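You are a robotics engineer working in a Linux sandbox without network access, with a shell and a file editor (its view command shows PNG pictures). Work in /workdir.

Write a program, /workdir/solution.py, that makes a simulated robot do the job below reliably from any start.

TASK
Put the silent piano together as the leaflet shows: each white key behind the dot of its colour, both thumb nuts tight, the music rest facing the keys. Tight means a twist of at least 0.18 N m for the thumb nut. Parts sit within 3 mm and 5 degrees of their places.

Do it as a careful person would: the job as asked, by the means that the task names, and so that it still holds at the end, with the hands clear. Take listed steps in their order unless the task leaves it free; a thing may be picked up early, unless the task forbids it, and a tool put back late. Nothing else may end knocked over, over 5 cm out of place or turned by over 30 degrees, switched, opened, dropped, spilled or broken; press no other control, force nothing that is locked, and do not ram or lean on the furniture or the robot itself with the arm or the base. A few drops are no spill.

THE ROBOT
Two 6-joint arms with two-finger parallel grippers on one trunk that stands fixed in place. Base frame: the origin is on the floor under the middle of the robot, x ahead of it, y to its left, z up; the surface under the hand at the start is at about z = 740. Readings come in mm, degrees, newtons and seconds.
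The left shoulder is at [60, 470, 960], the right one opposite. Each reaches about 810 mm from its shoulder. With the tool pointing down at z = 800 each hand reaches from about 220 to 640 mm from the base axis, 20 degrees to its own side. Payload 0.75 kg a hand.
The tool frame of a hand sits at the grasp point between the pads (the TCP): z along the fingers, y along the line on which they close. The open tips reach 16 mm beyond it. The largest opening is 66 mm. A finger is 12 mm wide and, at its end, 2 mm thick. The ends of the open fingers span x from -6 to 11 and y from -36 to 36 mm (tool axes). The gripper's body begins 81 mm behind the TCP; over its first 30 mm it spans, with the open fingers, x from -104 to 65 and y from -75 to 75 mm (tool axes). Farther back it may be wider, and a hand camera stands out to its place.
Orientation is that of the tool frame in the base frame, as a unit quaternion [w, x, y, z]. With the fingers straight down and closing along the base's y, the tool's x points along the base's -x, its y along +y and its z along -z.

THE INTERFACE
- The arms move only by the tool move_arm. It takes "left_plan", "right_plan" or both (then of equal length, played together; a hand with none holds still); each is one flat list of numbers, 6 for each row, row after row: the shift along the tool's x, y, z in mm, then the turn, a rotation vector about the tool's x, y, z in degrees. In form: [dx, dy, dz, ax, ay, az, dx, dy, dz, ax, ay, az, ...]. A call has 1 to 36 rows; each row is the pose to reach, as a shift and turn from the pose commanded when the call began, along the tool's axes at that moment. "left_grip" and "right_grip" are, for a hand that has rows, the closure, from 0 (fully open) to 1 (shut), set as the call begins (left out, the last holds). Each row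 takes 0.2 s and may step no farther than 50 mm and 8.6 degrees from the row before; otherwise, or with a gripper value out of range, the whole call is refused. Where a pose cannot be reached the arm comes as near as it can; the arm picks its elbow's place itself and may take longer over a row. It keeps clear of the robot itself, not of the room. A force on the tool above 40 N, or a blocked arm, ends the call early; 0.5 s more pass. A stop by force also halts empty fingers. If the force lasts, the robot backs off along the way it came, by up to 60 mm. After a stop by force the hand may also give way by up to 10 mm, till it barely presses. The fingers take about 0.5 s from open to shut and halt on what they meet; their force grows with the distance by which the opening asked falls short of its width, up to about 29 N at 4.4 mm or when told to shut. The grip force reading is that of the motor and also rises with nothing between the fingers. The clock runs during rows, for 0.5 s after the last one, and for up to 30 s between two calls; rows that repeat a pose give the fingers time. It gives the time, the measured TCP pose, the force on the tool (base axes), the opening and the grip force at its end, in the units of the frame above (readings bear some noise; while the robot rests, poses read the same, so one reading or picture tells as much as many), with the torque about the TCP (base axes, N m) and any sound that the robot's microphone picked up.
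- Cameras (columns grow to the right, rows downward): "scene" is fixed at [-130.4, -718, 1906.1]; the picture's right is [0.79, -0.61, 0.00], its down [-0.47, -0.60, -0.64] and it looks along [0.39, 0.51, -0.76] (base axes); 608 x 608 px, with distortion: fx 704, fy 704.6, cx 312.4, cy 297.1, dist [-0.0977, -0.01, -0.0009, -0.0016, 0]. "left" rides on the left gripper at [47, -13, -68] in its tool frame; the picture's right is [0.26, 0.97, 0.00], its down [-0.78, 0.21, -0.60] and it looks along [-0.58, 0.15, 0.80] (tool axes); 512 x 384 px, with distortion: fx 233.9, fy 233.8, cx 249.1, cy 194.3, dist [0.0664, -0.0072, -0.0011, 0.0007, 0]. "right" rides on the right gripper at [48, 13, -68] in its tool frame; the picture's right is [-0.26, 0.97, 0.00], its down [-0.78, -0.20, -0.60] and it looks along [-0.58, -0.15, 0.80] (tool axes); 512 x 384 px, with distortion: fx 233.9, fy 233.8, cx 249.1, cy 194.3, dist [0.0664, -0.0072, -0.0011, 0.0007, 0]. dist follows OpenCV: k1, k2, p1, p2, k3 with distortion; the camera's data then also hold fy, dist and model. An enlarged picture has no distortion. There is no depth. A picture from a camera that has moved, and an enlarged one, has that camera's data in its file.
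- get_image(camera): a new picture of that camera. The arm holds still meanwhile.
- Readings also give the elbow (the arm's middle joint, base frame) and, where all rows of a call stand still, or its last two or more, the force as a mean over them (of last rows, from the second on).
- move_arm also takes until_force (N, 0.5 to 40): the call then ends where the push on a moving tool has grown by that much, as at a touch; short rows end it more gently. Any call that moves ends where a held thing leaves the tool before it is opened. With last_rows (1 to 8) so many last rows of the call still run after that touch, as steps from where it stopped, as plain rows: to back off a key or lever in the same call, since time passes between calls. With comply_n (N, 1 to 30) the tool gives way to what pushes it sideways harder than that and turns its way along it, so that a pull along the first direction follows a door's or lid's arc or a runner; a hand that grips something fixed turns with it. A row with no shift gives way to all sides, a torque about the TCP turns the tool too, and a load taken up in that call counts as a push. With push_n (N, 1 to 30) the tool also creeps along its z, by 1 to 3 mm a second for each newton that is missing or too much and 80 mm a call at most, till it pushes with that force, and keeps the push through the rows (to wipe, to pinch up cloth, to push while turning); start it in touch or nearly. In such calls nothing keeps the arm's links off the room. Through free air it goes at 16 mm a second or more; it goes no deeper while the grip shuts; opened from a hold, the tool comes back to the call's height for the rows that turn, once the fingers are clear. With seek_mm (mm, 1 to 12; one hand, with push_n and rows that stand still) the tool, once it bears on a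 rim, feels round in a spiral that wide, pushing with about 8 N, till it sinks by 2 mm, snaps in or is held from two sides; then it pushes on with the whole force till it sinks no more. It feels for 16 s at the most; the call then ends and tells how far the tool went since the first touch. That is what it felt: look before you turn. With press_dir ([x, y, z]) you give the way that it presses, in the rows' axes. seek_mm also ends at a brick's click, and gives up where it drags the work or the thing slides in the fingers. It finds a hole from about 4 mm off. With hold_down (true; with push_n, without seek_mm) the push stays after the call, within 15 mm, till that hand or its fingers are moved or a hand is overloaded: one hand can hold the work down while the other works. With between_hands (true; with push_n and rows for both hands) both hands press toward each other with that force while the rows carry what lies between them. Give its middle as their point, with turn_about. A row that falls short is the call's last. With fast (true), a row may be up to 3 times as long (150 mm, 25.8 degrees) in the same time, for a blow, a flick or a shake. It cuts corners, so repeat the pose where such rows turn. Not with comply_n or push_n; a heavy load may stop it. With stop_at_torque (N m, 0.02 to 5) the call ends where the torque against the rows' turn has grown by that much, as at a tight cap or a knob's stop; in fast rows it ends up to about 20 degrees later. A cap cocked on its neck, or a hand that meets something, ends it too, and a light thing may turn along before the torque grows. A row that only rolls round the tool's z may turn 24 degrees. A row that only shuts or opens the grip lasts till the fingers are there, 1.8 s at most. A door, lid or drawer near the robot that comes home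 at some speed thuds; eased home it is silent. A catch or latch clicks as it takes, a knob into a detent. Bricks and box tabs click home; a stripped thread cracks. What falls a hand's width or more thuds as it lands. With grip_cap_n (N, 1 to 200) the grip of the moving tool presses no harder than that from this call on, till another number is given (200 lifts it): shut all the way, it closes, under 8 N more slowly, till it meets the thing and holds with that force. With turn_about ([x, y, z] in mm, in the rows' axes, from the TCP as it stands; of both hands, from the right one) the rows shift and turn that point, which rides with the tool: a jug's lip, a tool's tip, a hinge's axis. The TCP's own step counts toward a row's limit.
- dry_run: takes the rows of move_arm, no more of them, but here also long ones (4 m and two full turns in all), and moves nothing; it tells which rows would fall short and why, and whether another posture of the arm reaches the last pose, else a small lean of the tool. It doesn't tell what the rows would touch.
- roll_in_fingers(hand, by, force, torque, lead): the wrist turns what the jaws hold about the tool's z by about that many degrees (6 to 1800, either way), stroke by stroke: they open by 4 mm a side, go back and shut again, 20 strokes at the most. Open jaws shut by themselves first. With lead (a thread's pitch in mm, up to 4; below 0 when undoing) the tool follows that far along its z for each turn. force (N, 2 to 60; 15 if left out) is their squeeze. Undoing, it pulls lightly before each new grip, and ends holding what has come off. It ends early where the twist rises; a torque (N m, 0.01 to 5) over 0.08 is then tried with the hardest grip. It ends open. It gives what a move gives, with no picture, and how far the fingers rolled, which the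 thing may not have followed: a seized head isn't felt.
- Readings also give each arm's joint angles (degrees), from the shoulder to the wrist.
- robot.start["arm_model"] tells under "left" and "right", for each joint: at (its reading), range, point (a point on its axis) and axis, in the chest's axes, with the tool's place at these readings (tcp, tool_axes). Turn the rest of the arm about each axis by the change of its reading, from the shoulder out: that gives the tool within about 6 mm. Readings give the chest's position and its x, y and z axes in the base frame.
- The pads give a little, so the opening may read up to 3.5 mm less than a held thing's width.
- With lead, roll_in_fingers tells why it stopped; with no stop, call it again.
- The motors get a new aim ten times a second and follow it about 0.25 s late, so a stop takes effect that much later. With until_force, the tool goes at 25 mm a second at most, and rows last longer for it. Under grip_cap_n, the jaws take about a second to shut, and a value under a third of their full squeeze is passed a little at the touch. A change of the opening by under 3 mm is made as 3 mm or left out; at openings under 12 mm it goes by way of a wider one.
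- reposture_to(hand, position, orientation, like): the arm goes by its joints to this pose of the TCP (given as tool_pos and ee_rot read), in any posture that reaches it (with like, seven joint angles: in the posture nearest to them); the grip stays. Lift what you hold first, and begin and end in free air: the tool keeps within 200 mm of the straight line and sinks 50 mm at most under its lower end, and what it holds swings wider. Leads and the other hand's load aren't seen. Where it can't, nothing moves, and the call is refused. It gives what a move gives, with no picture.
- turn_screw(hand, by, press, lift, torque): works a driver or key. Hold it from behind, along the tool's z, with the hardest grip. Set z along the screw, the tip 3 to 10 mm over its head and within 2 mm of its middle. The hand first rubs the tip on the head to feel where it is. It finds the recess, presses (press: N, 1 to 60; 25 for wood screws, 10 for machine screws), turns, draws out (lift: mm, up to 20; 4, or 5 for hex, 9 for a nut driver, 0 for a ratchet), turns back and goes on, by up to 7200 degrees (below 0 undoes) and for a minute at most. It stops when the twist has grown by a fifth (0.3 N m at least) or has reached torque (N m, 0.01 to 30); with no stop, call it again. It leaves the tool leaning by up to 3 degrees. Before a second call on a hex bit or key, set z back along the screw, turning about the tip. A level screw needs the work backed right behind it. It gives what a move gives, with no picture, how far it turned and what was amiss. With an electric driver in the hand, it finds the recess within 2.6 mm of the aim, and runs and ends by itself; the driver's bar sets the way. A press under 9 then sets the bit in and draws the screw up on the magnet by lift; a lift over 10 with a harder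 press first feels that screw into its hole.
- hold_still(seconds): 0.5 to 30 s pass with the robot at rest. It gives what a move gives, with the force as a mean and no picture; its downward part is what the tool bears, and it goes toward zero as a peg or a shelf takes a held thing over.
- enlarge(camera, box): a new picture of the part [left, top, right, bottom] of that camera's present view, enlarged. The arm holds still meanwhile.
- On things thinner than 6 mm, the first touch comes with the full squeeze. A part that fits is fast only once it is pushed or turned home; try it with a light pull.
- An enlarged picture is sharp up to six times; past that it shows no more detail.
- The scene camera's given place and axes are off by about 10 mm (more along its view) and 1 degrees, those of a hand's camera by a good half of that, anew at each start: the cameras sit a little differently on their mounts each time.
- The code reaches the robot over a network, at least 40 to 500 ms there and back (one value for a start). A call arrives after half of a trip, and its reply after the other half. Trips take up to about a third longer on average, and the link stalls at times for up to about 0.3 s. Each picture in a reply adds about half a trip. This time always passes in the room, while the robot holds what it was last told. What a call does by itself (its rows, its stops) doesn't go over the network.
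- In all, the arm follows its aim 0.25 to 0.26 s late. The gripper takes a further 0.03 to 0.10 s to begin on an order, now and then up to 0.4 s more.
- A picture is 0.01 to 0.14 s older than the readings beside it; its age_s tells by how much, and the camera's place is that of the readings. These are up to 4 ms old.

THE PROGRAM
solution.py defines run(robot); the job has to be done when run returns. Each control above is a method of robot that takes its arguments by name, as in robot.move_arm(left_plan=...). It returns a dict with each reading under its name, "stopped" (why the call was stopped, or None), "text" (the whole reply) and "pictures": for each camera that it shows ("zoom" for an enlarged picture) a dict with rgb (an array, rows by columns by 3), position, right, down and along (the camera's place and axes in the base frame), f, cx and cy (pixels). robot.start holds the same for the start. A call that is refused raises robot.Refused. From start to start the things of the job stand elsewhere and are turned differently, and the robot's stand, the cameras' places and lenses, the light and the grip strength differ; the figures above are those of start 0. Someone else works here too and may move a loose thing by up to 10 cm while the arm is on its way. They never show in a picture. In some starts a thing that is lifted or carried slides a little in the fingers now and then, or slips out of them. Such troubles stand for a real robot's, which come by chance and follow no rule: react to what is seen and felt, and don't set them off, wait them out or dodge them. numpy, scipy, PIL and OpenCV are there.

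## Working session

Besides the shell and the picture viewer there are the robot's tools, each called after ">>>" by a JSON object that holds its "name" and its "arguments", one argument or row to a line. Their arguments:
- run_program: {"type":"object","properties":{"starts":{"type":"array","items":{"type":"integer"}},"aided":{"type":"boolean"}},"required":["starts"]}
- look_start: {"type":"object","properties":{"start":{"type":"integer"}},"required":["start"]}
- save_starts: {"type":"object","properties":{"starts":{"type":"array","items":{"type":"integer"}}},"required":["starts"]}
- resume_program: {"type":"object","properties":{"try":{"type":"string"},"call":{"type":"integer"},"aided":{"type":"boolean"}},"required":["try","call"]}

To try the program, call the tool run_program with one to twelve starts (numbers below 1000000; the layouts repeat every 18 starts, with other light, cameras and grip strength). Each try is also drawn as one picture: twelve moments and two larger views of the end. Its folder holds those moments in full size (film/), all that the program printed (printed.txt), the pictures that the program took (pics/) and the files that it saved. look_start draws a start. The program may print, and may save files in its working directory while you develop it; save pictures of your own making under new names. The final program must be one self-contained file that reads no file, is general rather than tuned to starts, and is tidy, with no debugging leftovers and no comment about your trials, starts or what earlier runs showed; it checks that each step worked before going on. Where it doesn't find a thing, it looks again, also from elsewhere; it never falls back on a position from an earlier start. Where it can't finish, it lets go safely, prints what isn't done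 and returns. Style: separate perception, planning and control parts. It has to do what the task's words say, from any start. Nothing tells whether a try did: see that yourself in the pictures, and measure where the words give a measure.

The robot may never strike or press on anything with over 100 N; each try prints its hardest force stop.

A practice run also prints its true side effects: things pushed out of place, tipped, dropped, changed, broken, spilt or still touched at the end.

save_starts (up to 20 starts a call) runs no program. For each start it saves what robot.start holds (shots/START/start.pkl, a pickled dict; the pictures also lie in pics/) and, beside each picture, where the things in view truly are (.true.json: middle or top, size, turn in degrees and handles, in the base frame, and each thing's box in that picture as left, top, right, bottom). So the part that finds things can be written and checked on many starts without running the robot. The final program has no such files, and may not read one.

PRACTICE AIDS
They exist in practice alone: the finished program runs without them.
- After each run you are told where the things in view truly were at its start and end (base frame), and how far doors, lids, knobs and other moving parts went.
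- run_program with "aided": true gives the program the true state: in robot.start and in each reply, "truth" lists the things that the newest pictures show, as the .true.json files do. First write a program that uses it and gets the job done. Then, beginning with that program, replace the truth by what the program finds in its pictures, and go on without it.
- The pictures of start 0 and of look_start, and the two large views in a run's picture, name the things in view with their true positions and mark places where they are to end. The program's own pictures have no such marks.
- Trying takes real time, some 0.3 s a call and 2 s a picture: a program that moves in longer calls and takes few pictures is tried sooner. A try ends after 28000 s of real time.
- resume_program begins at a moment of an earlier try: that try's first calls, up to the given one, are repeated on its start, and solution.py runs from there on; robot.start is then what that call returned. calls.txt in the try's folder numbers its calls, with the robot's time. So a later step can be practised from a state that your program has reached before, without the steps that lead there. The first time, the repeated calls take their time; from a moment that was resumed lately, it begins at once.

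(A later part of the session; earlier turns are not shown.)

```bash
cd /workdir; cat src/f_moves.py
```

```text
# ======================================================================
# Planning: which hand takes which part how, and where it puts it
# ======================================================================

Hold = namedtuple("Hold", "hand grasp hold cost")
Pick = namedtuple("Pick", "part hand grasp cost spot")
Delivery = namedtuple("Delivery", "pose seat lift")
Exchange = namedtuple("Exchange", "pose hand grasp cost")
Slide = namedtuple("Slide", "goal hand grasp cost")
HOVER = 36.0
STANDOFF = 110.0
LEAST_STROKE = 60
NUT_CLEAR = NUT_SIZE + 20
RELAY_COST = 1.5
TRIES_PER_HOLD = 3


def strain(chain, tools, margin=3.0):
    """How hard tool poses, and those just above them, are to reach: 0 at ease, infinite out of reach."""
    q = chain.joints(np.stack([tools, raised(tools, HOVER)]))
    stretch = np.maximum(52 - q[..., 2], 0) / 20
    cramp = np.maximum(14 - np.minimum(q - chain.LOW, chain.HIGH - q)[..., [0, 1, 3, 4, 5]], 0) / 12
    cost = stretch ** 2 + (cramp ** 2).sum(-1)
    return np.where((chain.slack(q) > margin) & (q[..., 2] > 19 + 2 * margin), cost, np.inf).max(0)


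def stroke_range(chain, relief, axis, hold):
    """How far (degrees) a hand that holds a nut can swing about its upright `axis`, clockwise and back."""
    limits = []
    for sign in (-1, 1):
        angles = sign * np.arange(0.0, 330.0, 5.0)
        tools = np.stack([axis @ turn("z", angle) @ hold for angle in angles])
        q, room = chain.joints(raised(tools, 8)), relief.room(tools, hand_points(round(NUT_CLEAR))[1])
        good = (chain.slack(q) > 2) & (q[:, 2] > min(26, q[0, 2] - 4)) & (room > min(6, room[0] - 1))
        good[1:] &= np.abs(np.diff(q, axis=0)).max(1) < 20
        limits.append(angles[max(np.argmin(np.r_[good, False]) - 1, 0)])
    return limits


class Planner:
    """Chooses grasps and places for the scene as it stands."""

    SPOTS = np.stack([shift(x, y, TABLE_Z) @ turn("z", yaw) for x, y, yaw
                      in grid(np.arange(225.0, 620, 26), np.arange(-420.0, 421, 28), np.arange(0.0, 360, 30))])
    BESIDE_BED = np.stack([turn("z", side) @ shift(x, y) @ turn("z", yaw) for side, x, y, yaw
                           in grid((0, 180), np.arange(-160.0, 161, 20), np.arange(156.0, 200, 5), (0, 90, 180, 270))])

    MEETINGS = np.stack([shift(x, y, TABLE_Z + z) @ turn("z", yaw) @ turn("x", roll) for x, y, z, yaw, roll
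                         in grid((290, 340, 390, 440), (-110, 0, 110), (100, 140, 180), (-20, 0, 20, 160, 180, 200), range(0, 360, 15))])

    def __init__(self, scene):
        self.scene, self.chains, self.relief = scene, scene.chains, Relief(scene)
        self.known_takers = {}

    def seating(self, part, hand, grasp, hold, margin=3.0):
        """The best way to seat a part that is held so, and its cost."""
        options = [(np.inf, None)]
        for seat in self.scene.open_seats(part) if grasp.exact else ():
            goals = seat.poses(self.scene.bed.pose)
            tools = raised(goals, min(seat.depth, 12)) @ hold
            costs = strain(self.chains[hand], tools, margin) + grasp.cost
            lifts = np.maximum(2.0 - self.relief.hand_room(goals @ hold, grasp.release), 0.0)
            costs[lifts > max(seat.depth - 5 - margin, 4 - margin)] = np.inf
            if part.kind == "nut":
                steps = LEAST_STROKE // 15
                costs = np.max([np.roll(costs, step) for step in range(steps + 1)], axis=0)
                roll = self.chains[hand].joints(tools)[:, 5]
                costs = costs + np.nan_to_num(roll + 170) / 600 + 2.5 * bool(grasp.tilt)
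                costs[~(np.roll(roll, steps) > roll)] = np.inf
            best = costs.argmin()
            options.append((costs[best], Delivery(goals[best], seat, lifts[best])))
        return min(options, key=lambda option: option[0])

    def takers(self, part):
        """The hands and grasps that can seat a part, with their costs."""
        if (part.kind, part.note) not in self.known_takers:
            costs, takers = {}, []
            for hand, grasp in product(HANDS, [grasp for grasp in part.grasps if grasp.exact]):
                key = (hand, grasp.tilt if part.kind == "nut" else grasp)
                if key not in costs:
                    costs[key] = self.seating(part, hand, grasp, grasp.hold)[0]
                takers.append(Hold(hand, grasp, grasp.hold, costs[key]))
            self.known_takers[part.kind, part.note] = [taker for taker in takers if taker.cost < np.inf]
        return self.known_takers[part.kind, part.note]

    def givers(self, part, without=()):
        """The hands and grasps that can lift a part from where it lies, with their costs."""
        relief = Relief(self.scene, without=[part, *without])
        facing = {grasp: part.pose[2, :3] @ grasp.outward for grasp in part.grasps if not (grasp.rescue and part.flat())}
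        grasps = [grasp for grasp in facing if facing[grasp] > 0.6 and relief.hand_room(grasp.tool(part.pose), grasp.opening) > 1]
        givers = (Hold(hand, grasp, grasp.hold, strain(self.chains[hand], grasp.tool(part.pose)) + 0.3 * grasp.cost
                       + 4 * (1 - facing[grasp]) + part.failures[hand, grasp]) for hand, grasp in product(HANDS, grasps))
        return [giver for giver in givers if giver.cost < np.inf]

    def direct(self, part):
        """The best way to take a part straight to its seat."""
        seating = {(taker.hand, taker.grasp): taker.cost for taker in self.takers(part)}
        picks = [Pick(part, hand, grasp, cost + seating.get((hand, grasp), np.inf), None)
                 for hand, grasp, _, cost in self.givers(part)]
        return min(picks, key=lambda pick: pick.cost, default=Pick(part, None, None, np.inf, None))

    def free_spots(self, part, relief):
        """Where on the table a part could lie, and what each place costs."""
        base = underside(part.shape)
        base = np.c_[base, np.ones(len(base))][base[:, 2] < 1]
        spots = np.concatenate([self.SPOTS, level(self.scene.bed.pose) @ self.BESIDE_BED])
        spots = self.SPOTS[::1 if part.holder else 12] if part.kind == "nut" else spots
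        spots = spots[self.scene.table.from_edge(spots @ np.r_[part.shape.middle, 1]) > 20]
        spots = spots[self.scene.table.from_edge(base @ np.swapaxes(spots, 1, 2)).min(1) > 6]
        spots = spots[relief.room(spots, base[:, :3]) > -1]
        middles = (spots @ np.r_[part.shape.middle, 1])[:, :3]
        tight = relief.room(spots, base[:, :3] + 8 * np.sign(base[:, :3] - part.shape.middle) * (1, 1, 0)) < -1
        costs = np.linalg.norm(middles - part.pose[:3, 3], axis=1) / 600 + 15 / self.scene.table.from_edge(middles) + 0.5 * tight
        return spots, costs + sum(3.0 * (np.linalg.norm(middles - spot, axis=1) < 90) for spot in self.scene.bad_spots)

    def relay(self, part, givers, without=(), reserved=(), takers=None):
        """The best spot on the table for one of the `givers` to leave a part for a hand that can seat it."""
        relief, takers = Relief(self.scene, [part, *without], reserved), takers or self.takers(part)
        spots, costs = self.free_spots(part, relief)
        best = Pick(part, None, None, np.inf, None)
        if not (givers and takers and len(spots)):
            return best
        give, take = (np.array([strain(self.chains[way.hand], spots @ way.hold) + way.cost for way in ways])
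                      for ways in (givers, takers))

        def cheapest(ways, prices, spot, margin):
            free = (k for k in np.argsort(prices)[:np.isfinite(prices).sum()]
                    if relief.hand_room(spot @ ways[k].hold, ways[k].grasp.opening + margin) > 1)
            return next(((ways[k], prices[k]) for k in free), (None, np.inf))

        bounds = costs + give.min(0) + take.min(0)
        for index in np.argsort(bounds):
            if bounds[index] >= best.cost - 0.1:
                break
            giver, price = cheapest(givers, give[:, index], spots[index], 0)
            cost = costs[index] + price + cheapest(takers, take[:, index], spots[index], 6)[1]
            if cost < best.cost:
                best = Pick(part, giver.hand, giver.grasp, cost, spots[index])
        return best

    def uncover(self, part):
        """The move that clears away a neighbour which keeps every hand from a part."""
        others = [other for other in self.scene.parts if other.kind in STEPS and other.loose() and other is not part]
        for other in sorted(others, key=lambda other: gap(other.pose, part.pose)[0])[:4]:
            if self.givers(part, [other]):
                pick = self.relay(other, self.givers(other), reserved=[(part.shape.padded(90, 90), part.pose)])
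                if pick.spot is not None:
                    return pick
        raise Trouble(f"no hand can get at the {part.name}")

    def make_room(self, part):
        """The move that clears away what keeps a part from being taken or passed on."""
        if not self.givers(part):
            return self.uncover(part)
        for kinds in (("nut",), ("nut", "rail"), STEPS):
            movable = [other for other in self.scene.parts if other.kind in kinds and other.loose() and other is not part]
            wish = self.relay(part, self.givers(part), movable)
            if wish.spot is not None:
                room = part.shape.padded(22, 10)
                outline = apply(wish.spot, underside(room))
                for other in sorted(movable, key=lambda other: -other.covers(outline, 10).sum())[:2]:
                    pick = self.relay(other, self.givers(other), reserved=[(room, wish.spot)])
                    if pick.spot is not None and other.covers(outline, 10).any():
                        return pick
        raise Trouble(f"no hand can get the {part.name} to its place")

    def next_pick(self, parts):
        """The part to fetch next, if need be only to pass it on by way of the table."""
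        parts = sorted(parts, key=lambda part: abs(part.pose[1, 3]))
        best = min(map(self.direct, parts), key=lambda pick: pick.cost)
        for part in parts:
            toll = RELAY_COST * (1 + part.relays)
            if best.cost > min((taker.cost for taker in self.takers(part)), default=np.inf) + toll:
                pick = self.relay(part, self.givers(part))
                if pick.cost + toll < best.cost:
                    return pick
        return best if best.cost < np.inf else self.make_room(parts[0])

    def rescue(self, part):
        """The best way to take up a part that has fallen over or onto something."""
        best = Pick(part, None, None, np.inf, None)
        for giver in sorted(self.givers(part), key=lambda giver: giver.cost + giver.grasp.quarter_turns)[:12]:
            cost = giver.cost + (self.exchange(part, giver).cost if giver.grasp.quarter_turns else 0.5 * giver.grasp.exact)
            if cost < best.cost:
                best = Pick(part, giver.hand, giver.grasp, cost, None)
        return best

    def inspection(self, part):
        """The hand and the grasp that come most easily over a part that is on its pins."""
        ways = [Hold(hand, grasp, grasp.hold, strain(self.chains[hand], grasp.tool(part.pose)) + grasp.cost)
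                for hand, grasp in product(HANDS, part.grasps) if grasp.exact and self.relief.hand_room(grasp.tool(part.pose, 14), 0) > 0]
        return min(ways, key=lambda way: way.cost, default=Hold(None, None, None, np.inf))

    def drag(self, part):
        """How a fingertip can drag a part that no grasp reaches: the hand, its pose on the part, and the shift."""
        relief, outline = Relief(self.scene, without=[part]), underside(part.shape)
        moves = np.stack([apply(turn("z", heading), (30, 0, 0)) for heading in range(0, 360, 30)])
        places = apply(part.pose, outline) + moves[:, None]
        crowding = np.minimum(relief.wide[relief.cells(places)], 30).mean(1) + 30 * (self.scene.table.from_edge(places).min(1) < 10)
        move = moves[np.argsort(crowding)[part.relays % 3]]
        tools = {grasp: part.pose @ part.touch(grasp) for grasp in part.grasps if part.pose[2, :3] @ grasp.outward > 0.6}
        costs = {(hand, grasp): strain(self.chains[hand], np.stack([tool, pose(move) @ tool])).max() + abs(grasp.tilt) / 30
                 + part.failures[hand, grasp] for hand, (grasp, tool) in product(HANDS, tools.items())
                 if relief.hand_room(np.stack([tool, pose(move) @ tool]), 0).min() > -2}
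        if min(costs.values(), default=np.inf) == np.inf:
            raise Trouble(f"no hand can get at the {part.name}")
        hand, grasp = min(costs, key=costs.get)
        part.failures[hand, grasp] += 1
        return hand, tools[grasp], move

    def exchange(self, part, giver):
        """Where and how the other hand can take a part over, from a face that is nearer to its top."""
        hand, best = HANDS[1 - HANDS.index(giver.hand)], Exchange(None, None, None, np.inf)
        poses = self.MEETINGS @ part.lies[0].pose
        costs = (poses[:, 2, 3] - TABLE_Z) / 200

        def effort(hand, grasp, hold):
            chain, tools = self.chains[hand], poses @ hold
            drawn_back = poses @ pose(STANDOFF * grasp.outward) @ hold
            outboard = np.sign(chain.shoulder[1]) * (poses[:, 1, :3] @ grasp.outward)
            able = (outboard > 0.4) & (chain.slack(chain.joints(drawn_back)) > 3)
            able[able] = self.relief.room(tools[able], hand_bulk()) > 20
            return np.where(able, strain(chain, tools), np.inf)

        costs = costs + effort(giver.hand, giver.grasp, giver.hold)
        costs[self.relief.room(poses, underside(part.shape)) < 30] = np.inf
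        poses, costs = poses[costs < np.inf], costs[costs < np.inf]
        prices = {grasp: grasp.cost + 3 * grasp.quarter_turns + part.failures[hand, grasp] for grasp in part.grasps
                  if grasp.quarter_turns < giver.grasp.quarter_turns and (grasp.rescue or part.kind == "rest")}
        for grasp in sorted(prices, key=prices.get) if len(poses) else ():
            if prices[grasp] + costs.min() < best.cost and hands_apart(giver.hold, grasp.hold):
                totals = costs + prices[grasp] + effort(hand, grasp, grasp.hold)
                if totals.min() < best.cost:
                    best = Exchange(poses[totals.argmin()], hand, grasp, totals.min())
        return best

    def delivery(self, part, due):
        """Where the held part goes: to its seat if that is `due` and the hand can get it there, else to the table."""
        hold = Hold(part.holder, part.grasp, inverse(part.in_hand), 0.0)
        cost, delivery = self.seating(part, *hold[:3], margin=0.0)
        if due and cost < np.inf and part.misses < TRIES_PER_HOLD:
            return delivery
        landing, takers = part.grasp.landing, None
        if not stands_flat(raised(landing, TABLE_Z)):
            takers = [Hold(hand, grasp, landing @ grasp.hold, grasp.cost) for hand, grasp in product(HANDS, part.grasps)
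                      if grasp.rescue and landing[2, :3] @ grasp.outward > 0.7]
        hold = hold._replace(hold=landing @ hold.hold)
        spot = self.relay(part, [hold], takers=takers).spot
        if spot is None and not stands_flat(part.last_pose):
            spot = self.relay(part, [hold], takers=[hold]).spot
        return Delivery(part.last_pose if spot is None else spot @ landing, None, 0.0)


class SlidePlanner(Planner):
    """Plans how the bed is slid over the table by its rail: within easy reach for the nuts, and back again."""

    MOVES = np.array([move for move in grid(np.arange(-180.0, 1, 15), np.arange(-330.0, 331, 15), [0]) if np.linalg.norm(move) > 25])
    CENTRE = np.array([0.0, 10.0])
    EASY_ELBOW, AT_HOME = 62.0, 22.0

    def __init__(self, scene):
        super().__init__(scene)
        self.start, self.rail = level(scene.bed.pose), scene.rail
        self.loose = [part for part in scene.parts if part.loose() and part is not scene.bed]
        self.fixed = Relief(scene, without=[scene.bed, *self.loose])

    def in_the_way(self, goal):
        """The loose parts that the bed would meet; None if it would meet anything else or leave the table."""
        rim = underside(self.scene.bed.shape.padded(8, 8))
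        points = np.concatenate([apply(T, rim[rim[:, 2] < 1]) for T in stations(self.start, goal, 15)])
        points = points[~self.scene.bed.covers(points, 10)]
        if (self.fixed.near[self.fixed.cells(points)] > 1).any() or (self.scene.table.from_edge(points) < -20).any():
            return None
        return [part for part in self.loose if part.covers(points, 8).any()]

    def handle(self, goal):
        """The hold on the rail that is within reach all the way and twists the bed the least."""
        push = unit((inverse(self.start) @ goal)[:2, 3])
        slides = [Slide(goal, None, None, np.inf)]
        for hand, grasp in product(HANDS, [grasp for grasp in self.rail.grasps if grasp.exact]):
            hold = self.rail.seat.pose @ grasp.hold
            tools, lever = np.stack([self.start, goal]) @ hold, apply(hold @ PAD, (0, 0, 0))[:2] - self.CENTRE
            cost = strain(self.chains[hand], tools).max() + abs(grasp.tilt - 10) / 50 + self.rail.failures[hand, grasp] \
                + abs(lever[0] * push[1] - lever[1] * push[0]) / 40 + (lever[0] / 90) ** 2 - lever @ push / 400
            if cost < slides[-1].cost and np.ptp(self.chains[hand].joints(tools), axis=0).max() < 90 \
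                    and min(self.relief.hand_room(tools[0], grasp.opening), self.fixed.hand_room(tools[1], grasp.opening)) > 1:
                slides.append(Slide(goal, hand, grasp, cost))
        return slides[-1]

    def clear_way(self, part, goal):
        """How a loose part can be laid aside, out of the bed's way and near the hand that the bed goes to."""
        hand = min(HANDS, key=lambda hand: np.linalg.norm(self.chains[hand].shoulder - goal[:3, 3]))
        upright = [Hold(hand, grasp, grasp.hold, 0.0) for grasp in part.grasps if grasp.exact and grasp.tilt == 0]
        reserved = [(self.scene.bed.shape.padded(24, 24), T) for T in stations(self.start, goal, 40)]
        return self.relay(part, self.givers(part), reserved=reserved, takers=upright if part.kind == "nut" else None)

    def best(self, goals, costs, worst):
        """The slide to the cheapest goal or, before that, the pick that clears its way; None if none costs under `worst`."""
        best, costs = None, costs + np.linalg.norm(goals[:, :3, 3] - self.start[:3, 3], axis=1) / 120
        for index in np.argsort(costs)[:60]:
            blockers = self.in_the_way(goals[index]) if costs[index] < worst - 0.2 else None
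            cost = np.inf if blockers is None else costs[index] + sum(0.7 + 0.5 * part.relays for part in blockers)
            slide = self.handle(goals[index]) if cost < worst - 0.2 else None
            if slide and cost + slide.cost / 2 < worst - 0.2:
                plan = self.clear_way(blockers[0], slide.goal) if blockers else slide
                best, worst = (plan, cost + slide.cost / 2) if plan.hand else (best, worst)
        return best

    def toward_hands(self, nuts):
        """What brings the open studs near enough for an upright hand; None if one of them is that near."""
        goals = pose(np.vstack([np.zeros(3), self.MOVES])) @ self.start
        tools = np.stack([goals @ seat.pose @ nuts[0].grasps[0].hold for seat in self.scene.open_seats(nuts[0])])
        givers, costs = [self.givers(nut) for nut in nuts], []
        for hand in HANDS:
            fetching = [min([RELAY_COST] + [way.cost + way.grasp.cost for way in ways if way.hand == hand]) for ways in givers]
            stretch = (np.maximum(self.EASY_ELBOW - np.nan_to_num(self.chains[hand].joints(tools)[..., 2]), 0) / 7) ** 2
            if stretch[:, 0].min() + min(fetching) < 1.5 or not any(givers):
                return None
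            costs.append(np.minimum(stretch, 9.0).sum(0) + sum(fetching))
        costs = np.min(costs, axis=0)
        usable = [index for index in np.nonzero(costs < costs[0] - 0.4)[0] if self.in_the_way(goals[index]) is not None]
        return self.best(goals[usable], costs[usable], costs[0] + 1.5)

    def homeward(self, home):
        """What brings the bed back to where it stood, or just short of that; None if it is there."""
        if gap(self.start, home)[0] < 1.7 * self.AT_HOME:
            return None
        offsets = grid((-self.AT_HOME, -self.AT_HOME / 2), (-self.AT_HOME / 2, 0, self.AT_HOME / 2), [0])
        return self.best(pose(offsets) @ home, np.abs(offsets[:, 1]) / 50, np.inf)
```

```bash
cd /workdir; cat src/d_scene.py
```

```text
# ======================================================================
# Perception: calibrating the arms, and keeping track of the parts
# ======================================================================

class Calibration:
    """Finds the arms' errors from repeated sightings of parts that lie still on the table."""

    PRIOR = np.array([0.5, 0.5, 0.5, 1.4, 1.6, 2.0, 4.0, 5.0, 4.0, 0.4, 0.4, 0.4, 2.0, 2.0, 2.5, 0.3, 0.5, 0.1])
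    MODEL_ERROR = spread_of(0.3, 0.3, 0.5, 0.2, 0.2, 0.1)
    PLANAR = [0, 1, 5]

    def __init__(self, chains):
        self.chains, self.landmarks, self.sightings = chains, [], []
        self.covariance = np.diag(np.tile(self.PRIOR, 2) ** 2)

    def new_landmark(self, T):
        self.landmarks.append(level(T))
        self.covariance = np.pad(self.covariance, (0, 3))
        self.covariance[-3:, -3:] = spread_of(30, 30, 10)
        return len(self.landmarks) - 1

    def add(self, picture, landmark, fit):
        values, axes = np.linalg.eigh(fit.information)
        values = np.maximum(values, 1e-6)
        noise = axes @ np.diag(1 / values) @ axes.T + self.MODEL_ERROR
        seen = inverse(picture.pose) @ fit.pose
        offset = axes @ (axes.T @ fit.gradient / values)
        self.sightings.append((picture.hand, picture.q, landmark, seen, np.linalg.inv(np.linalg.cholesky(noise)), offset))

    def slopes(self, hand, q, T, landmark=None):
        """How a thing at T seems to move, in its own axes, with each unknown."""
        chain, first = self.chains[hand], 18 * HANDS.index(hand)
        slopes = np.zeros((6, len(self.covariance)))
        slopes[:, first:first + 18] = -adjoint(inverse(T) @ chain.camera(q)) @ chain.sensitivity(q)
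        if landmark is not None:
            slopes[self.PLANAR, 36 + 3 * landmark + np.arange(3)] = 1
        return slopes

    def spread(self, hand, q, T, landmark=None):
        slopes = self.slopes(hand, q, T, landmark)
        return slopes @ self.covariance @ slopes.T

    def doubt(self, hand):
        """The standard deviation (mm) of a camera's place on its hand, the worst way."""
        first = 18 * HANDS.index(hand) + 6
        return np.sqrt(np.linalg.eigvalsh(self.covariance[first:first + 3, first:first + 3])[-1])

    def solve(self):
        stiffness = np.r_[np.tile(self.PRIOR, 2), np.full(3 * len(self.landmarks), 50.0)] ** -2
        for round_ in range(4):
            errors = np.concatenate([self.chains[hand].errors for hand in HANDS])
            normal, pull = np.diag(stiffness), stiffness * np.pad(errors, (0, len(stiffness) - 36))
            for hand, q, landmark, seen, root, offset in self.sightings:
                T = self.landmarks[landmark]
                miss = root @ (to_vector(inverse(self.chains[hand].camera(q) @ seen) @ T) + offset)
                slopes = root @ self.slopes(hand, q, T, landmark)
                weight = 1 / (1 + miss @ miss / 12) if round_ else 1.0
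                normal += weight * slopes.T @ slopes
                pull += weight * slopes.T @ miss
            self.covariance = np.linalg.inv(normal)
            step = -self.covariance @ pull
            for hand, change in zip(HANDS, step[:36].reshape(2, 18)):
                self.chains[hand].errors += change
            for index, (x, y, yaw) in enumerate(step[36:].reshape(-1, 3)):
                self.landmarks[index] = self.landmarks[index] @ shift(x, y) @ turn("z", yaw)


Lie = namedtuple("Lie", "pose shape template")


class Part:
    """A thing of the kit. `pose` is None while it is not known where it is."""

    def __init__(self, name, kind, shape, grasps=(), note=None):
        self.name, self.kind, self.note, self.shape, self.template = name, kind, note, shape, Template(shape)
        self.grasps = [grasp for grasp in grasps if not shape.contains(apply(grasp.hold, hand_points(grasp.opening)[1]), 4).any()]
        self.failures, self.relays, self.misses = Counter(), 0, 0
        self.pose = self.last_pose = self.landmark = None
        self.holder = self.grasp = self.in_hand = self.seat = self.stud = None

    @cached_property
    def lies(self):
        """The ways in which the part may come to rest after a fall."""
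        poses = self.shape.lies()
        return [Lie(T, shape, Template(shape)) for T, shape in zip(poses, map(self.shape.moved, poses))]

    def nearest_lie(self, up):
        """The way of lying that comes nearest to having this direction of the part up."""
        return max(self.lies, key=lambda lie: lie.pose[2, :3] @ up)

    def touch(self, grasp):
        """The hold that has the shut fingertips on the part's face, over the place of a grasp."""
        tips = apply(grasp.hold @ PAD, (0, 0, 0))
        depth = cast([(self.shape, np.eye(4))], tips + 1e3 * grasp.outward, -1e3 * grasp.outward[None])[0][0]
        return pose(1e3 * (1 - min(depth, 1)) * grasp.outward) @ grasp.hold

    def loose(self):
        return self.pose is not None and not (self.holder or self.seat or self.stud)

    def flat(self):
        """Whether it stands on the table the right way up."""
        return stands_flat(self.pose)

    def lose(self):
        self.last_pose = self.last_pose if self.pose is None else self.pose
        self.pose = self.holder = None

    def covers(self, points, margin=0.0):
        """Which points lie over the part, seen from above."""
        local = apply(inverse(self.pose), points) - self.shape.middle
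        return (np.abs(local[..., :2]) < self.shape.extent[:2] + margin).all(-1)


class TableMap:
    """Where the table top is, and what stands tall behind the bed (the leaflet)."""

    CELL = 5.0
    XS, YS = np.arange(100.0, 1000.0, CELL), np.arange(-850.0, 850.0, CELL)
    CELLS = grid(XS, YS, [TABLE_Z])

    def __init__(self, pictures, scene):
        bare = np.zeros(len(self.CELLS), bool)
        for picture in pictures:
            picture.pose = scene.chains[picture.hand].camera(picture.q)
            bare |= (picture.odds()[TABLE][picture.cells(picture.pixels_of(self.CELLS))] > 0.5) \
                & (np.linalg.norm(self.CELLS - picture.pose[:3, 3], axis=1) < 750)
        bare = cv2.morphologyEx(self.image(bare), cv2.MORPH_OPEN, np.ones((3, 3), np.uint8))
        parts = self.image(np.any([part.covers(self.CELLS, 18) for part in scene.parts if part.pose is not None], axis=0))
        _, labels = cv2.connectedComponents(bare | parts)
        patch = np.isin(labels, labels[parts > 0])
        top = np.zeros_like(bare)
        cv2.fillConvexPoly(top, cv2.convexHull(cv2.findNonZero(bare * patch)), 1)
        self.inland = self.CELL * (cv2.distanceTransform(top, cv2.DIST_L2, 3) - cv2.distanceTransform(1 - top, cv2.DIST_L2, 3))
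        behind = self.CELLS - scene.bed.pose[:3, 3]
        unexplained = self.image((behind[:, 0] > 130) & (np.abs(behind[:, 1]) < 380)) & (1 - (bare | parts))
        tall = cv2.morphologyEx(unexplained, cv2.MORPH_OPEN, np.ones((9, 9), np.uint8))
        self.heights = np.minimum(5 * self.CELL * cv2.distanceTransform(tall, cv2.DIST_L2, 3), 450)

    def image(self, cells):
        return cells.reshape(len(self.XS), len(self.YS)).astype(np.uint8)

    def from_edge(self, points):
        """How far inside the table's edge points lie."""
        i = np.clip((points[..., 0] - self.XS[0]) / self.CELL + 0.5, 0, len(self.XS) - 1).astype(int)
        j = np.clip((points[..., 1] - self.YS[0]) / self.CELL + 0.5, 0, len(self.YS) - 1).astype(int)
        return self.inland[i, j]


class Scene:
    """What is known of the table and the parts on it."""

    AT_REST = spread_of(2.0, 2.0, 0.7, 0.25, 0.25, 1.0)
    NUDGED = spread_of(7.0, 7.0, 0.7, 0.25, 0.25, 4.0)
    ROUGH = spread_of(3.0, 4.0, 0.1, 0.1, 0.1, 2.0)
    IN_FINGERS = spread_of(3.0, 1.0, 2.5, 1.0, 4.0, 1.0)
    SLIPS = (shift(), turn("y", 6), turn("y", -6), shift(x=5), shift(x=-5), shift(z=4), turn("y", 14), turn("y", -14))
    ON_PINS = spread_of(0.3, 0.3, 3.0, 1.5, 0.5, 0.15)
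    ON_STUD = spread_of(0.5, 0.5, 1.0, 0.3, 0.3, 0.1)
    PERCHED = spread_of(3.0, 3.0, 5.0, 8.0, 3.0, 2.0)
    OFFERED = spread_of(3.0, 3.0, 3.0, 1.5, 1.5, 1.5)
    FALLEN = spread_of(4.0, 3.0, 0.7, 1.0, 0.5, 2.0)

    def __init__(self, chains):
        self.chains, self.calibration, self.table = chains, Calibration(chains), None
        self.bed, self.rail = Part("key bed", "bed", bed_shape()), Part("key rail", "rail", rail_shape(), rail_grasps())
        self.white_keys = [Part(f"{name} key", "white", white_key_shape(note), white_key_grasps(note), note)
                           for note, name in enumerate(DOT_NAMES)]
        self.parts = [self.bed, *self.white_keys]
        self.parts += [Part("black key", "black", black_key_shape(), black_key_grasps()) for _ in BLACK_PINS]
        self.parts += [self.rail]
        self.parts += [Part("thumb nut", "nut", nut_shape(), nut_grasps()) for _ in range(2)]
        self.parts += [Part("music rest", "rest", rest_shape(), rest_grasps())]
        self.seats, self.hints, self.bad_spots = seats_on_bed(), [], []

    def missing(self):
        return [part for part in self.parts if part.pose is None]

    def held(self):
        return next((part for part in self.parts if part.holder), None)

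    def open_seats(self, part):
        taken = [other.seat or other.stud for other in self.parts]
        return [seat for seat in self.seats if (seat.kind, seat.note) == (part.kind, part.note) and seat not in taken]

    def bodies(self, without=None):
        return [(part.shape, part.pose) for part in self.parts
                if part is not without and part.pose is not None and part.seat is None]

    def obstacles(self):
        """What the hands have to keep clear of; a lost part counts as lying where it was."""
        places = ((part, part.last_pose if part.pose is None else part.pose) for part in self.parts)
        return [(part, T) for part, T in places if T is not None and not (part.holder or part.seat)]

    def join(self, part, seat):
        """Count a part as seated: from now on it is a piece of the bed's shape."""
        part.seat, part.stud, self.bed.misses = seat, None, 0
        self.bed.shape = bed_shape([other for other in self.parts if other.seat])
        self.bed.template = Template(self.bed.shape)

    # ----- from afar -----

    def track(self, picture, part, spread):
        """Fit a part near where it is thought to be. Returns the fit if it is good, and
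        whether the picture shows that the part is gone."""
        if part.template.support(picture, part.pose)[0].max() < 0.3:
            return None, False
        blur = np.sqrt(spread[0, 0] + spread[1, 1] + 4 * spread[5, 5])
        start = part.template.polish(picture, part.pose, spread) if blur > 4 else None
        fit = Fit(picture, part.shape, part.pose, spread, self.bodies(part), start)
        shown, agreement = part.template.support(picture, fit.pose)
        if fit.share > 0.55 and agreement > 0.2:
            return fit, False
        return None, shown.mean() > 0.5 and len(fit.edges.ids) > 25 and fit.share < 0.35 and agreement < 0

    def explained(self, model, T):
        """Whether a part at T would lie largely where known parts are."""
        spots = apply(T, model.template.points[model.template.materials != TABLE])
        return sum(part.covers(spots, 3).mean() for part in self.parts if part.loose()) > 0.35

    def forget_twins(self):
        """Two parts that turn out to lie at one place were one part, seen twice: look for both anew."""
        pairs = combinations([part for part in self.parts if part.loose() and part.flat()], 2)
        for twins in [(a, b) for a, b in pairs if a.kind == b.kind and gap(a.pose, b.pose)[0] < 9]:
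            for part in twins:
                part.pose = part.last_pose = None

    def next_hint(self):
        """The corners of the likeliest thing that was glimpsed and is still unexplained."""
        kinds = [part.kind for part in self.missing()]
        self.hints = [(count, model, T) for count, model, T in self.hints if model.kind in kinds and not self.explained(model, T)]
        if not self.hints:
            return None
        _, model, T = max(self.hints, key=lambda hint: hint[0])
        self.hints = [hint for hint in self.hints if gap(hint[2], T)[0] > 25]
        return apply(T, model.shape.middle + model.shape.extent * grid((-1, 0, 1), (-1, 0, 1), (-1, 1)))

    def likelihood(self, points):
        """How likely a missing part is to lie at each point: near where it was, else around the bed."""
        centre = (self.bed.last_pose if self.bed.pose is None else self.bed.pose)[:3, 3]
        odds = np.exp(-(((points - centre) / (330, 650, np.inf)) ** 2).sum(1))
        for part in self.missing():
            if part.last_pose is not None:
                odds += 30 * np.exp(-(((points - apply(part.last_pose, part.shape.middle)) / (120, 120, np.inf)) ** 2).sum(1))
        return odds

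    def still_open(self, picture, points):
        """How much doubt a picture leaves about what lies at each point."""
        pixels = picture.pixels_of(points)
        shown = picture.shows(pixels, 12) & (np.linalg.norm(points - picture.pose[:3, 3], axis=1) < 500)
        busy = cv2.blur(np.float32(picture.odds()[IVORY:].max(0) > 0.3), (17, 17))[picture.cells(pixels)] > 0.15
        known = np.any([part.covers(points, 15) for part in self.parts if part.loose()] or [shown & False], axis=0)
        return np.where(shown, np.where(busy & ~known, 0.65, 0.2), 1.0)

    def identify(self, picture, model, guess):
        """Fit a part like `model` near a guess. Returns the fit and, for a white key, its note if that shows:
        of the one that the dot names and those of like hue, the one whose shape fits best."""
        spread = self.ROUGH * (4 if model is self.bed else 1) + self.calibration.spread(picture.hand, picture.q, guess)
        start = model.template.polish(picture, guess, spread)
        note = dot_colour(picture, start) if model.kind == "white" else None
        rivals = [model] if note is None else [self.white_keys[(note + step) % 8] for step in (0, -1, 1)]
        fits = {part: Fit(picture, part.shape, guess, 4 * spread, self.bodies(part), start) for part in rivals}
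        best = max(fits, key=lambda part: fits[part].merit() * (1.0 if part is rivals[0] else 0.8))
        return fits[best], None if note is None else best.note

    def discover(self, picture, kind):
        """Look all over a picture for the missing parts of a kind; yields each with its fit.

        What looks right but isn't shown well enough is noted as a hint for the next view,
        and so is the former place of a white key that turns up elsewhere.
        """
        missing = [part for part in self.missing() if part.kind == kind]
        known = [part for part in self.parts if part.loose()]

        def free(places):
            near = np.linalg.norm(places - picture.pose[:3, 3], axis=1) < 620
            return near & ~np.any([part.covers(places) for part in known] or [~near], axis=0)

        model = self.white_keys[1] if kind == "white" else missing[0]
        guesses = model.template.candidates(picture, model.template.on_table(picture, free), len(missing) + (5 if kind == "rest" else 2))
        sightings = [self.identify(picture, model, guess) for guess in guesses if not self.explained(model, guess)]
        for fit, note in sorted(sightings, key=lambda sighting: -sighting[0].credit()):
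            waiting = [part for part in missing if part.pose is None]
            if not waiting or self.explained(model, fit.pose):
                continue
            part = next((part for part in waiting + [key for key in self.white_keys if key in known and note is not None]
                         if part.note == note), None)
            shown, agreement = (part or model).template.support(picture, fit.pose)
            if part and fit.pinned and fit.share > 0.58 and agreement > 0.3 and shown.min() > 0.3 and shown.mean() > 0.45:
                self.hints += [(fit.count, part, part.pose)] * (part in known)
                part.pose = fit.pose
                yield part, fit
            elif fit.count > 30 and fit.share > 0.4 and agreement > 0.5:
                self.hints.append((fit.count, model, fit.pose))

    def study(self, picture):
        """Use a picture of the untouched table to calibrate the arms and to find the parts."""
        calibration = self.calibration
        for kinds in (("bed",), STEPS):
            self.place(picture)
            for part in [part for part in self.parts if part.kind in kinds and part.pose is not None]:
                spread = calibration.spread(picture.hand, picture.q, part.pose, part.landmark)
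                fit, gone = self.track(picture, part, 2 * spread + self.AT_REST / 4)
                if fit:
                    calibration.add(picture, part.landmark, fit)
                elif gone:
                    part.lose()
            for kind in kinds:
                if any(part.kind == kind for part in self.missing()) and (kind == "bed" or self.bed.pose is not None):
                    for part, fit in self.discover(picture, kind):
                        part.landmark = calibration.new_landmark(fit.pose)
                        calibration.add(picture, part.landmark, fit)
            calibration.solve()
        self.place(picture)

    def place(self, picture):
        """Bring the parts and a picture's camera up to date with the calibration."""
        for part in self.parts:
            if part.pose is not None:
                part.pose = self.calibration.landmarks[part.landmark]
        self.forget_twins()
        picture.place(self.chains[picture.hand], int(4 + 3 * self.calibration.doubt(picture.hand)))

    def watch(self, picture, but=None):
        """Check the loose parts that a picture shows; tells whether one of them is gone."""
        missing = self.missing()
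        for part in [part for part in self.parts if part.loose() and part.flat() and part is not but]:
            fit, gone = self.track(picture, part, self.AT_REST)
            if gone:
                part.lose()
            elif fit and fit.pinned and but is None:
                part.pose = level(fit.pose)
        return self.missing() != missing

    def review(self, picture):
        """Use a picture, once the arms are calibrated, to see what has moved and what was missing."""
        self.watch(picture)
        self.forget_twins()
        for kind in ("bed",) + STEPS:
            for part in [part for part in self.missing() if part.kind == kind]:
                if part.pose is None and (kind == "bed" or part.last_pose is None):
                    list(self.discover(picture, kind))
                elif part.pose is None and self.bed.pose is not None:
                    self.find_again(picture, part)

    def find_again(self, picture, part):
        """Look for a lost part, which may lie any way up: on the table, on other things or on its pins."""
        news, relief, guesses = picture.news(self.bodies()), Relief(self, without=[part]), []

        def near(places):
            return np.linalg.norm(places - picture.pose[:3, 3], axis=1) < 620

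        for lie in part.lies:
            last = part.last_pose @ inverse(lie.pose)
            for batches, spread in ((lie.template.on_table(news, near), self.FALLEN), (relief.draped(lie.shape, last), self.PERCHED)):
                guesses += [(lie, T, spread) for T in lie.template.candidates(news, batches, 2)]
        fits = [self.fit_lying(picture, news, part, *guess) for guess in guesses]
        fits = [fit for fit in fits if self.plausible(picture, news, part, fit)]
        if fits:
            fits += self.fits_any_way_up(picture, news, part, max(fits, key=Fit.credit).pose)
        fits += self.fits_on_pins(picture, part, part.last_pose)
        fit = max((fit for fit in fits if self.plausible(picture, news, part, fit)), key=Fit.credit, default=None)
        if fit is not None and fit.share > 0.65 and part.template.support(picture, fit.pose)[0].min() > 0.5:
            part.pose = fit.pose
        elif fit is not None:
            self.hints.append((fit.count, part, fit.pose))

    def fits_on_pins(self, picture, part, T):
        """Fits of a part on the pins of the seats near T. Few edges show there, so a clean fit counts for more."""
        guesses = [(seat, seat.nearest(self.bed.pose, T)) for seat in self.open_seats(part)]
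        fits = [self.close_fit(picture, part, raised(guess, share * seat.depth), self.ON_PINS)
                for seat, guess in guesses if gap(guess, T)[0] < 60 for share in (0, 0.4, 0.8)]
        for fit in fits:
            fit.prior = 2.6 if fit.share > 0.8 else 1.0
        return fits

    def fit_lying(self, picture, news, part, lie, T, spread):
        """Fit a part that lies in a certain way, with that way's axes within `spread` of T."""
        start, to_part = lie.template.polish(news, T, spread), adjoint(inverse(lie.pose))
        fit = self.close_fit(picture, part, T @ lie.pose, to_part @ spread @ to_part.T, start @ lie.pose)
        fit.prior = (1.0 if lie is part.lies[0] else 0.87) * (0.92 if spread is self.PERCHED else 1.0)
        return fit

    def fits_any_way_up(self, picture, news, part, T):
        """Fits of a part in all its ways of lying, at about the place that the pose T gives it."""
        axes = T @ inverse(part.nearest_lie(T[2, :3]).pose)
        places = [(axes, self.PERCHED)] + [(level(axes), self.NUDGED)] * int(axes[2, 3] < TABLE_Z + 12)
        if part.kind == "nut":
            places += [(places[-1][0] @ turn("z", yaw), self.NUDGED) for yaw in range(30, 180, 30)]
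        return [self.fit_lying(picture, news, part, lie, *place) for lie in part.lies for place in places]

    def plausible(self, picture, news, part, fit):
        """Whether a fit shows a lost part rather than something known."""
        lie = part.nearest_lie(fit.pose[2, :3])
        T = fit.pose @ inverse(lie.pose)
        inside = apply(T, lie.template.points[lie.template.materials != TABLE] - 5 * UP)
        overlap = max((shape.contains(apply(inverse(at), inside), 0).mean() for shape, at in self.bodies()), default=0)
        ends = part.shape.middle + part.shape.extent * np.array([(0, -1, 0), (0, 1, 0)])
        double = any(np.abs(picture.pixels_of(apply(other.pose, ends)) - picture.pixels_of(apply(fit.pose, ends))).max() < 9
                     for other in self.parts if other.loose() and other.kind == part.kind)
        dotted = part.kind == "white" and lie is part.lies[0]
        least_agreement = -0.2 if fit.count > 60 and fit.share > 0.85 else 0.3
        return fit.pinned and fit.count > 18 and fit.share > 0.45 and overlap < 0.3 and not double \
            and lie.template.support(news, T)[1] > least_agreement \
            and not (dotted and dot_colour(picture, fit.pose) not in (None, part.note))

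    def pinned_seat(self, part):
        """The seat whose pins a loose part has in its holes, if there is one."""
        for seat in self.open_seats(part):
            offsets = seat.offsets(self.bed.pose, part.pose)
            if np.abs(offsets[:, :2]).max() < 2 and offsets[:, 2].max() < seat.depth - 4 and lean_of(part.pose) < 15:
                return seat
        return None

    # ----- from close by -----

    def close_fit(self, picture, part, guess, spread, start=None):
        return Fit(picture, part.shape, guess, spread, self.bodies(part), start, (8.0, 4.0, 2.0, 1.5))

    def refit(self, picture, part, guess, spread, start=None):
        """A close fit if it is a good one, else None."""
        fit = self.close_fit(picture, part, guess, spread, start)
        return fit if fit.count >= 25 and fit.share > 0.5 else None

    def confirm(self, picture, part):
        """Sharpen the pose of a part that lies still; it is lost if the picture shows that it isn't there."""
        fit = self.refit(picture, part, level(part.pose), self.AT_REST) if part.flat() else None
        if fit is None or fit.share < 0.85:
            unmoved = self.close_fit(picture, part, part.pose, self.AT_REST)
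            others = [unmoved, *self.fits_any_way_up(picture, picture, part, part.pose), *self.fits_on_pins(picture, part, part.pose)]
            fit = max((other for other in others if other.share > 0.55 and other.merit() > (1.1 * fit.merit() if fit else 18)),
                      key=Fit.credit, default=fit)
            if fit is None and (len(unmoved.edges.ids) > 45 or unmoved.share < 0.4):
                part.lose()
                raise Trouble(f"the {part.name} isn't where it was")
        part.pose = part.pose if fit is None else fit.pose

    def sight_offered(self, picture, part):
        """Sharpen the pose of a part in one hand as the other hand's camera sees it."""
        lie = part.nearest_lie(apply(inverse(part.pose), picture.pose[:3, 3]))
        fit = max(self.close_fit(picture, part, part.pose, self.OFFERED),
                  self.fit_lying(picture, picture, part, lie, part.pose @ inverse(lie.pose), self.OFFERED), key=Fit.merit)
        if fit.count >= 25 and fit.share > 0.5:
            part.pose = fit.pose

    def follow_bed(self, picture):
        """Follow the bed, which the work shifts a little, as far as a picture shows it."""
        bed, guess = self.bed, level(self.bed.pose)
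        fit = self.close_fit(picture, bed, guess, self.AT_REST)
        if fit.share < 0.5 and len(fit.edges.ids) > 70:
            nudged = self.close_fit(picture, bed, guess, self.NUDGED, bed.template.polish(picture, guess, self.NUDGED))
            if nudged.share > 0.45 and nudged.merit() > 1.5 * fit.merit():
                fit = nudged
            elif fit.share < 0.3 and not bed.misses:
                bed.misses += 1
                bed.lose()
                raise Trouble("the key bed isn't where it was")
        if fit.count >= 25 and fit.share > 0.4:
            bed.pose = fit.pose

    def measure_hold(self, picture, part):
        """See how a part lies in the fingers; it counts as lying as before unless the picture shows otherwise."""
        tool = self.chains[picture.hand].tool(picture.q)
        guess, to_part = tool @ part.in_hand, adjoint(inverse(part.in_hand) @ PAD)
        spread = to_part @ self.IN_FINGERS @ to_part.T
        fit = self.refit(picture, part, guess, spread / 12)
        for slip in self.SLIPS:
            if fit is None or fit.share < 0.88:
                other = self.refit(picture, part, guess, spread, tool @ PAD @ slip @ inverse(PAD) @ part.in_hand)
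                if other and other.merit() > (1.1 * fit.merit() + 4 if fit else 30):
                    fit = other
        part.pose = guess if fit is None else fit.pose
        part.in_hand = inverse(tool) @ part.pose

    def above_seat(self, picture, part, seat):
        """How far a part that was let go stands above its seat at its highest hole; None if it isn't seen on its pins."""
        self.follow_bed(picture)
        guess = seat.nearest(self.bed.pose, part.pose)
        fits = [self.close_fit(picture, part, guess, self.ON_PINS, raised(guess, share * seat.depth)) for share in (0, 0.3, 0.6)]
        fits = [fit for fit in fits if fit.count >= 14 and fit.share > (0.5 if fit.count >= 25 else 0.85)]
        if not fits:
            return None
        part.pose = max(fits, key=Fit.merit).pose
        return seat.offsets(self.bed.pose, part.pose)[:, 2].max()

    def height_on_stud(self, picture, nut, height):
        """How high a nut, thought to be about `height` above its seat, rides on its stud; None if it doesn't show there."""
        nut.pose = raised(self.bed.pose @ nut.stud.pose, height)
        self.follow_bed(picture)
        nut.pose = raised(self.bed.pose @ nut.stud.pose, height)
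        fit = self.refit(picture, nut, nut.pose, self.ON_STUD)
        if fit is None:
            return None
        nut.pose = fit.pose
        return nut.stud.offsets(self.bed.pose, nut.pose)[0, 2]
```

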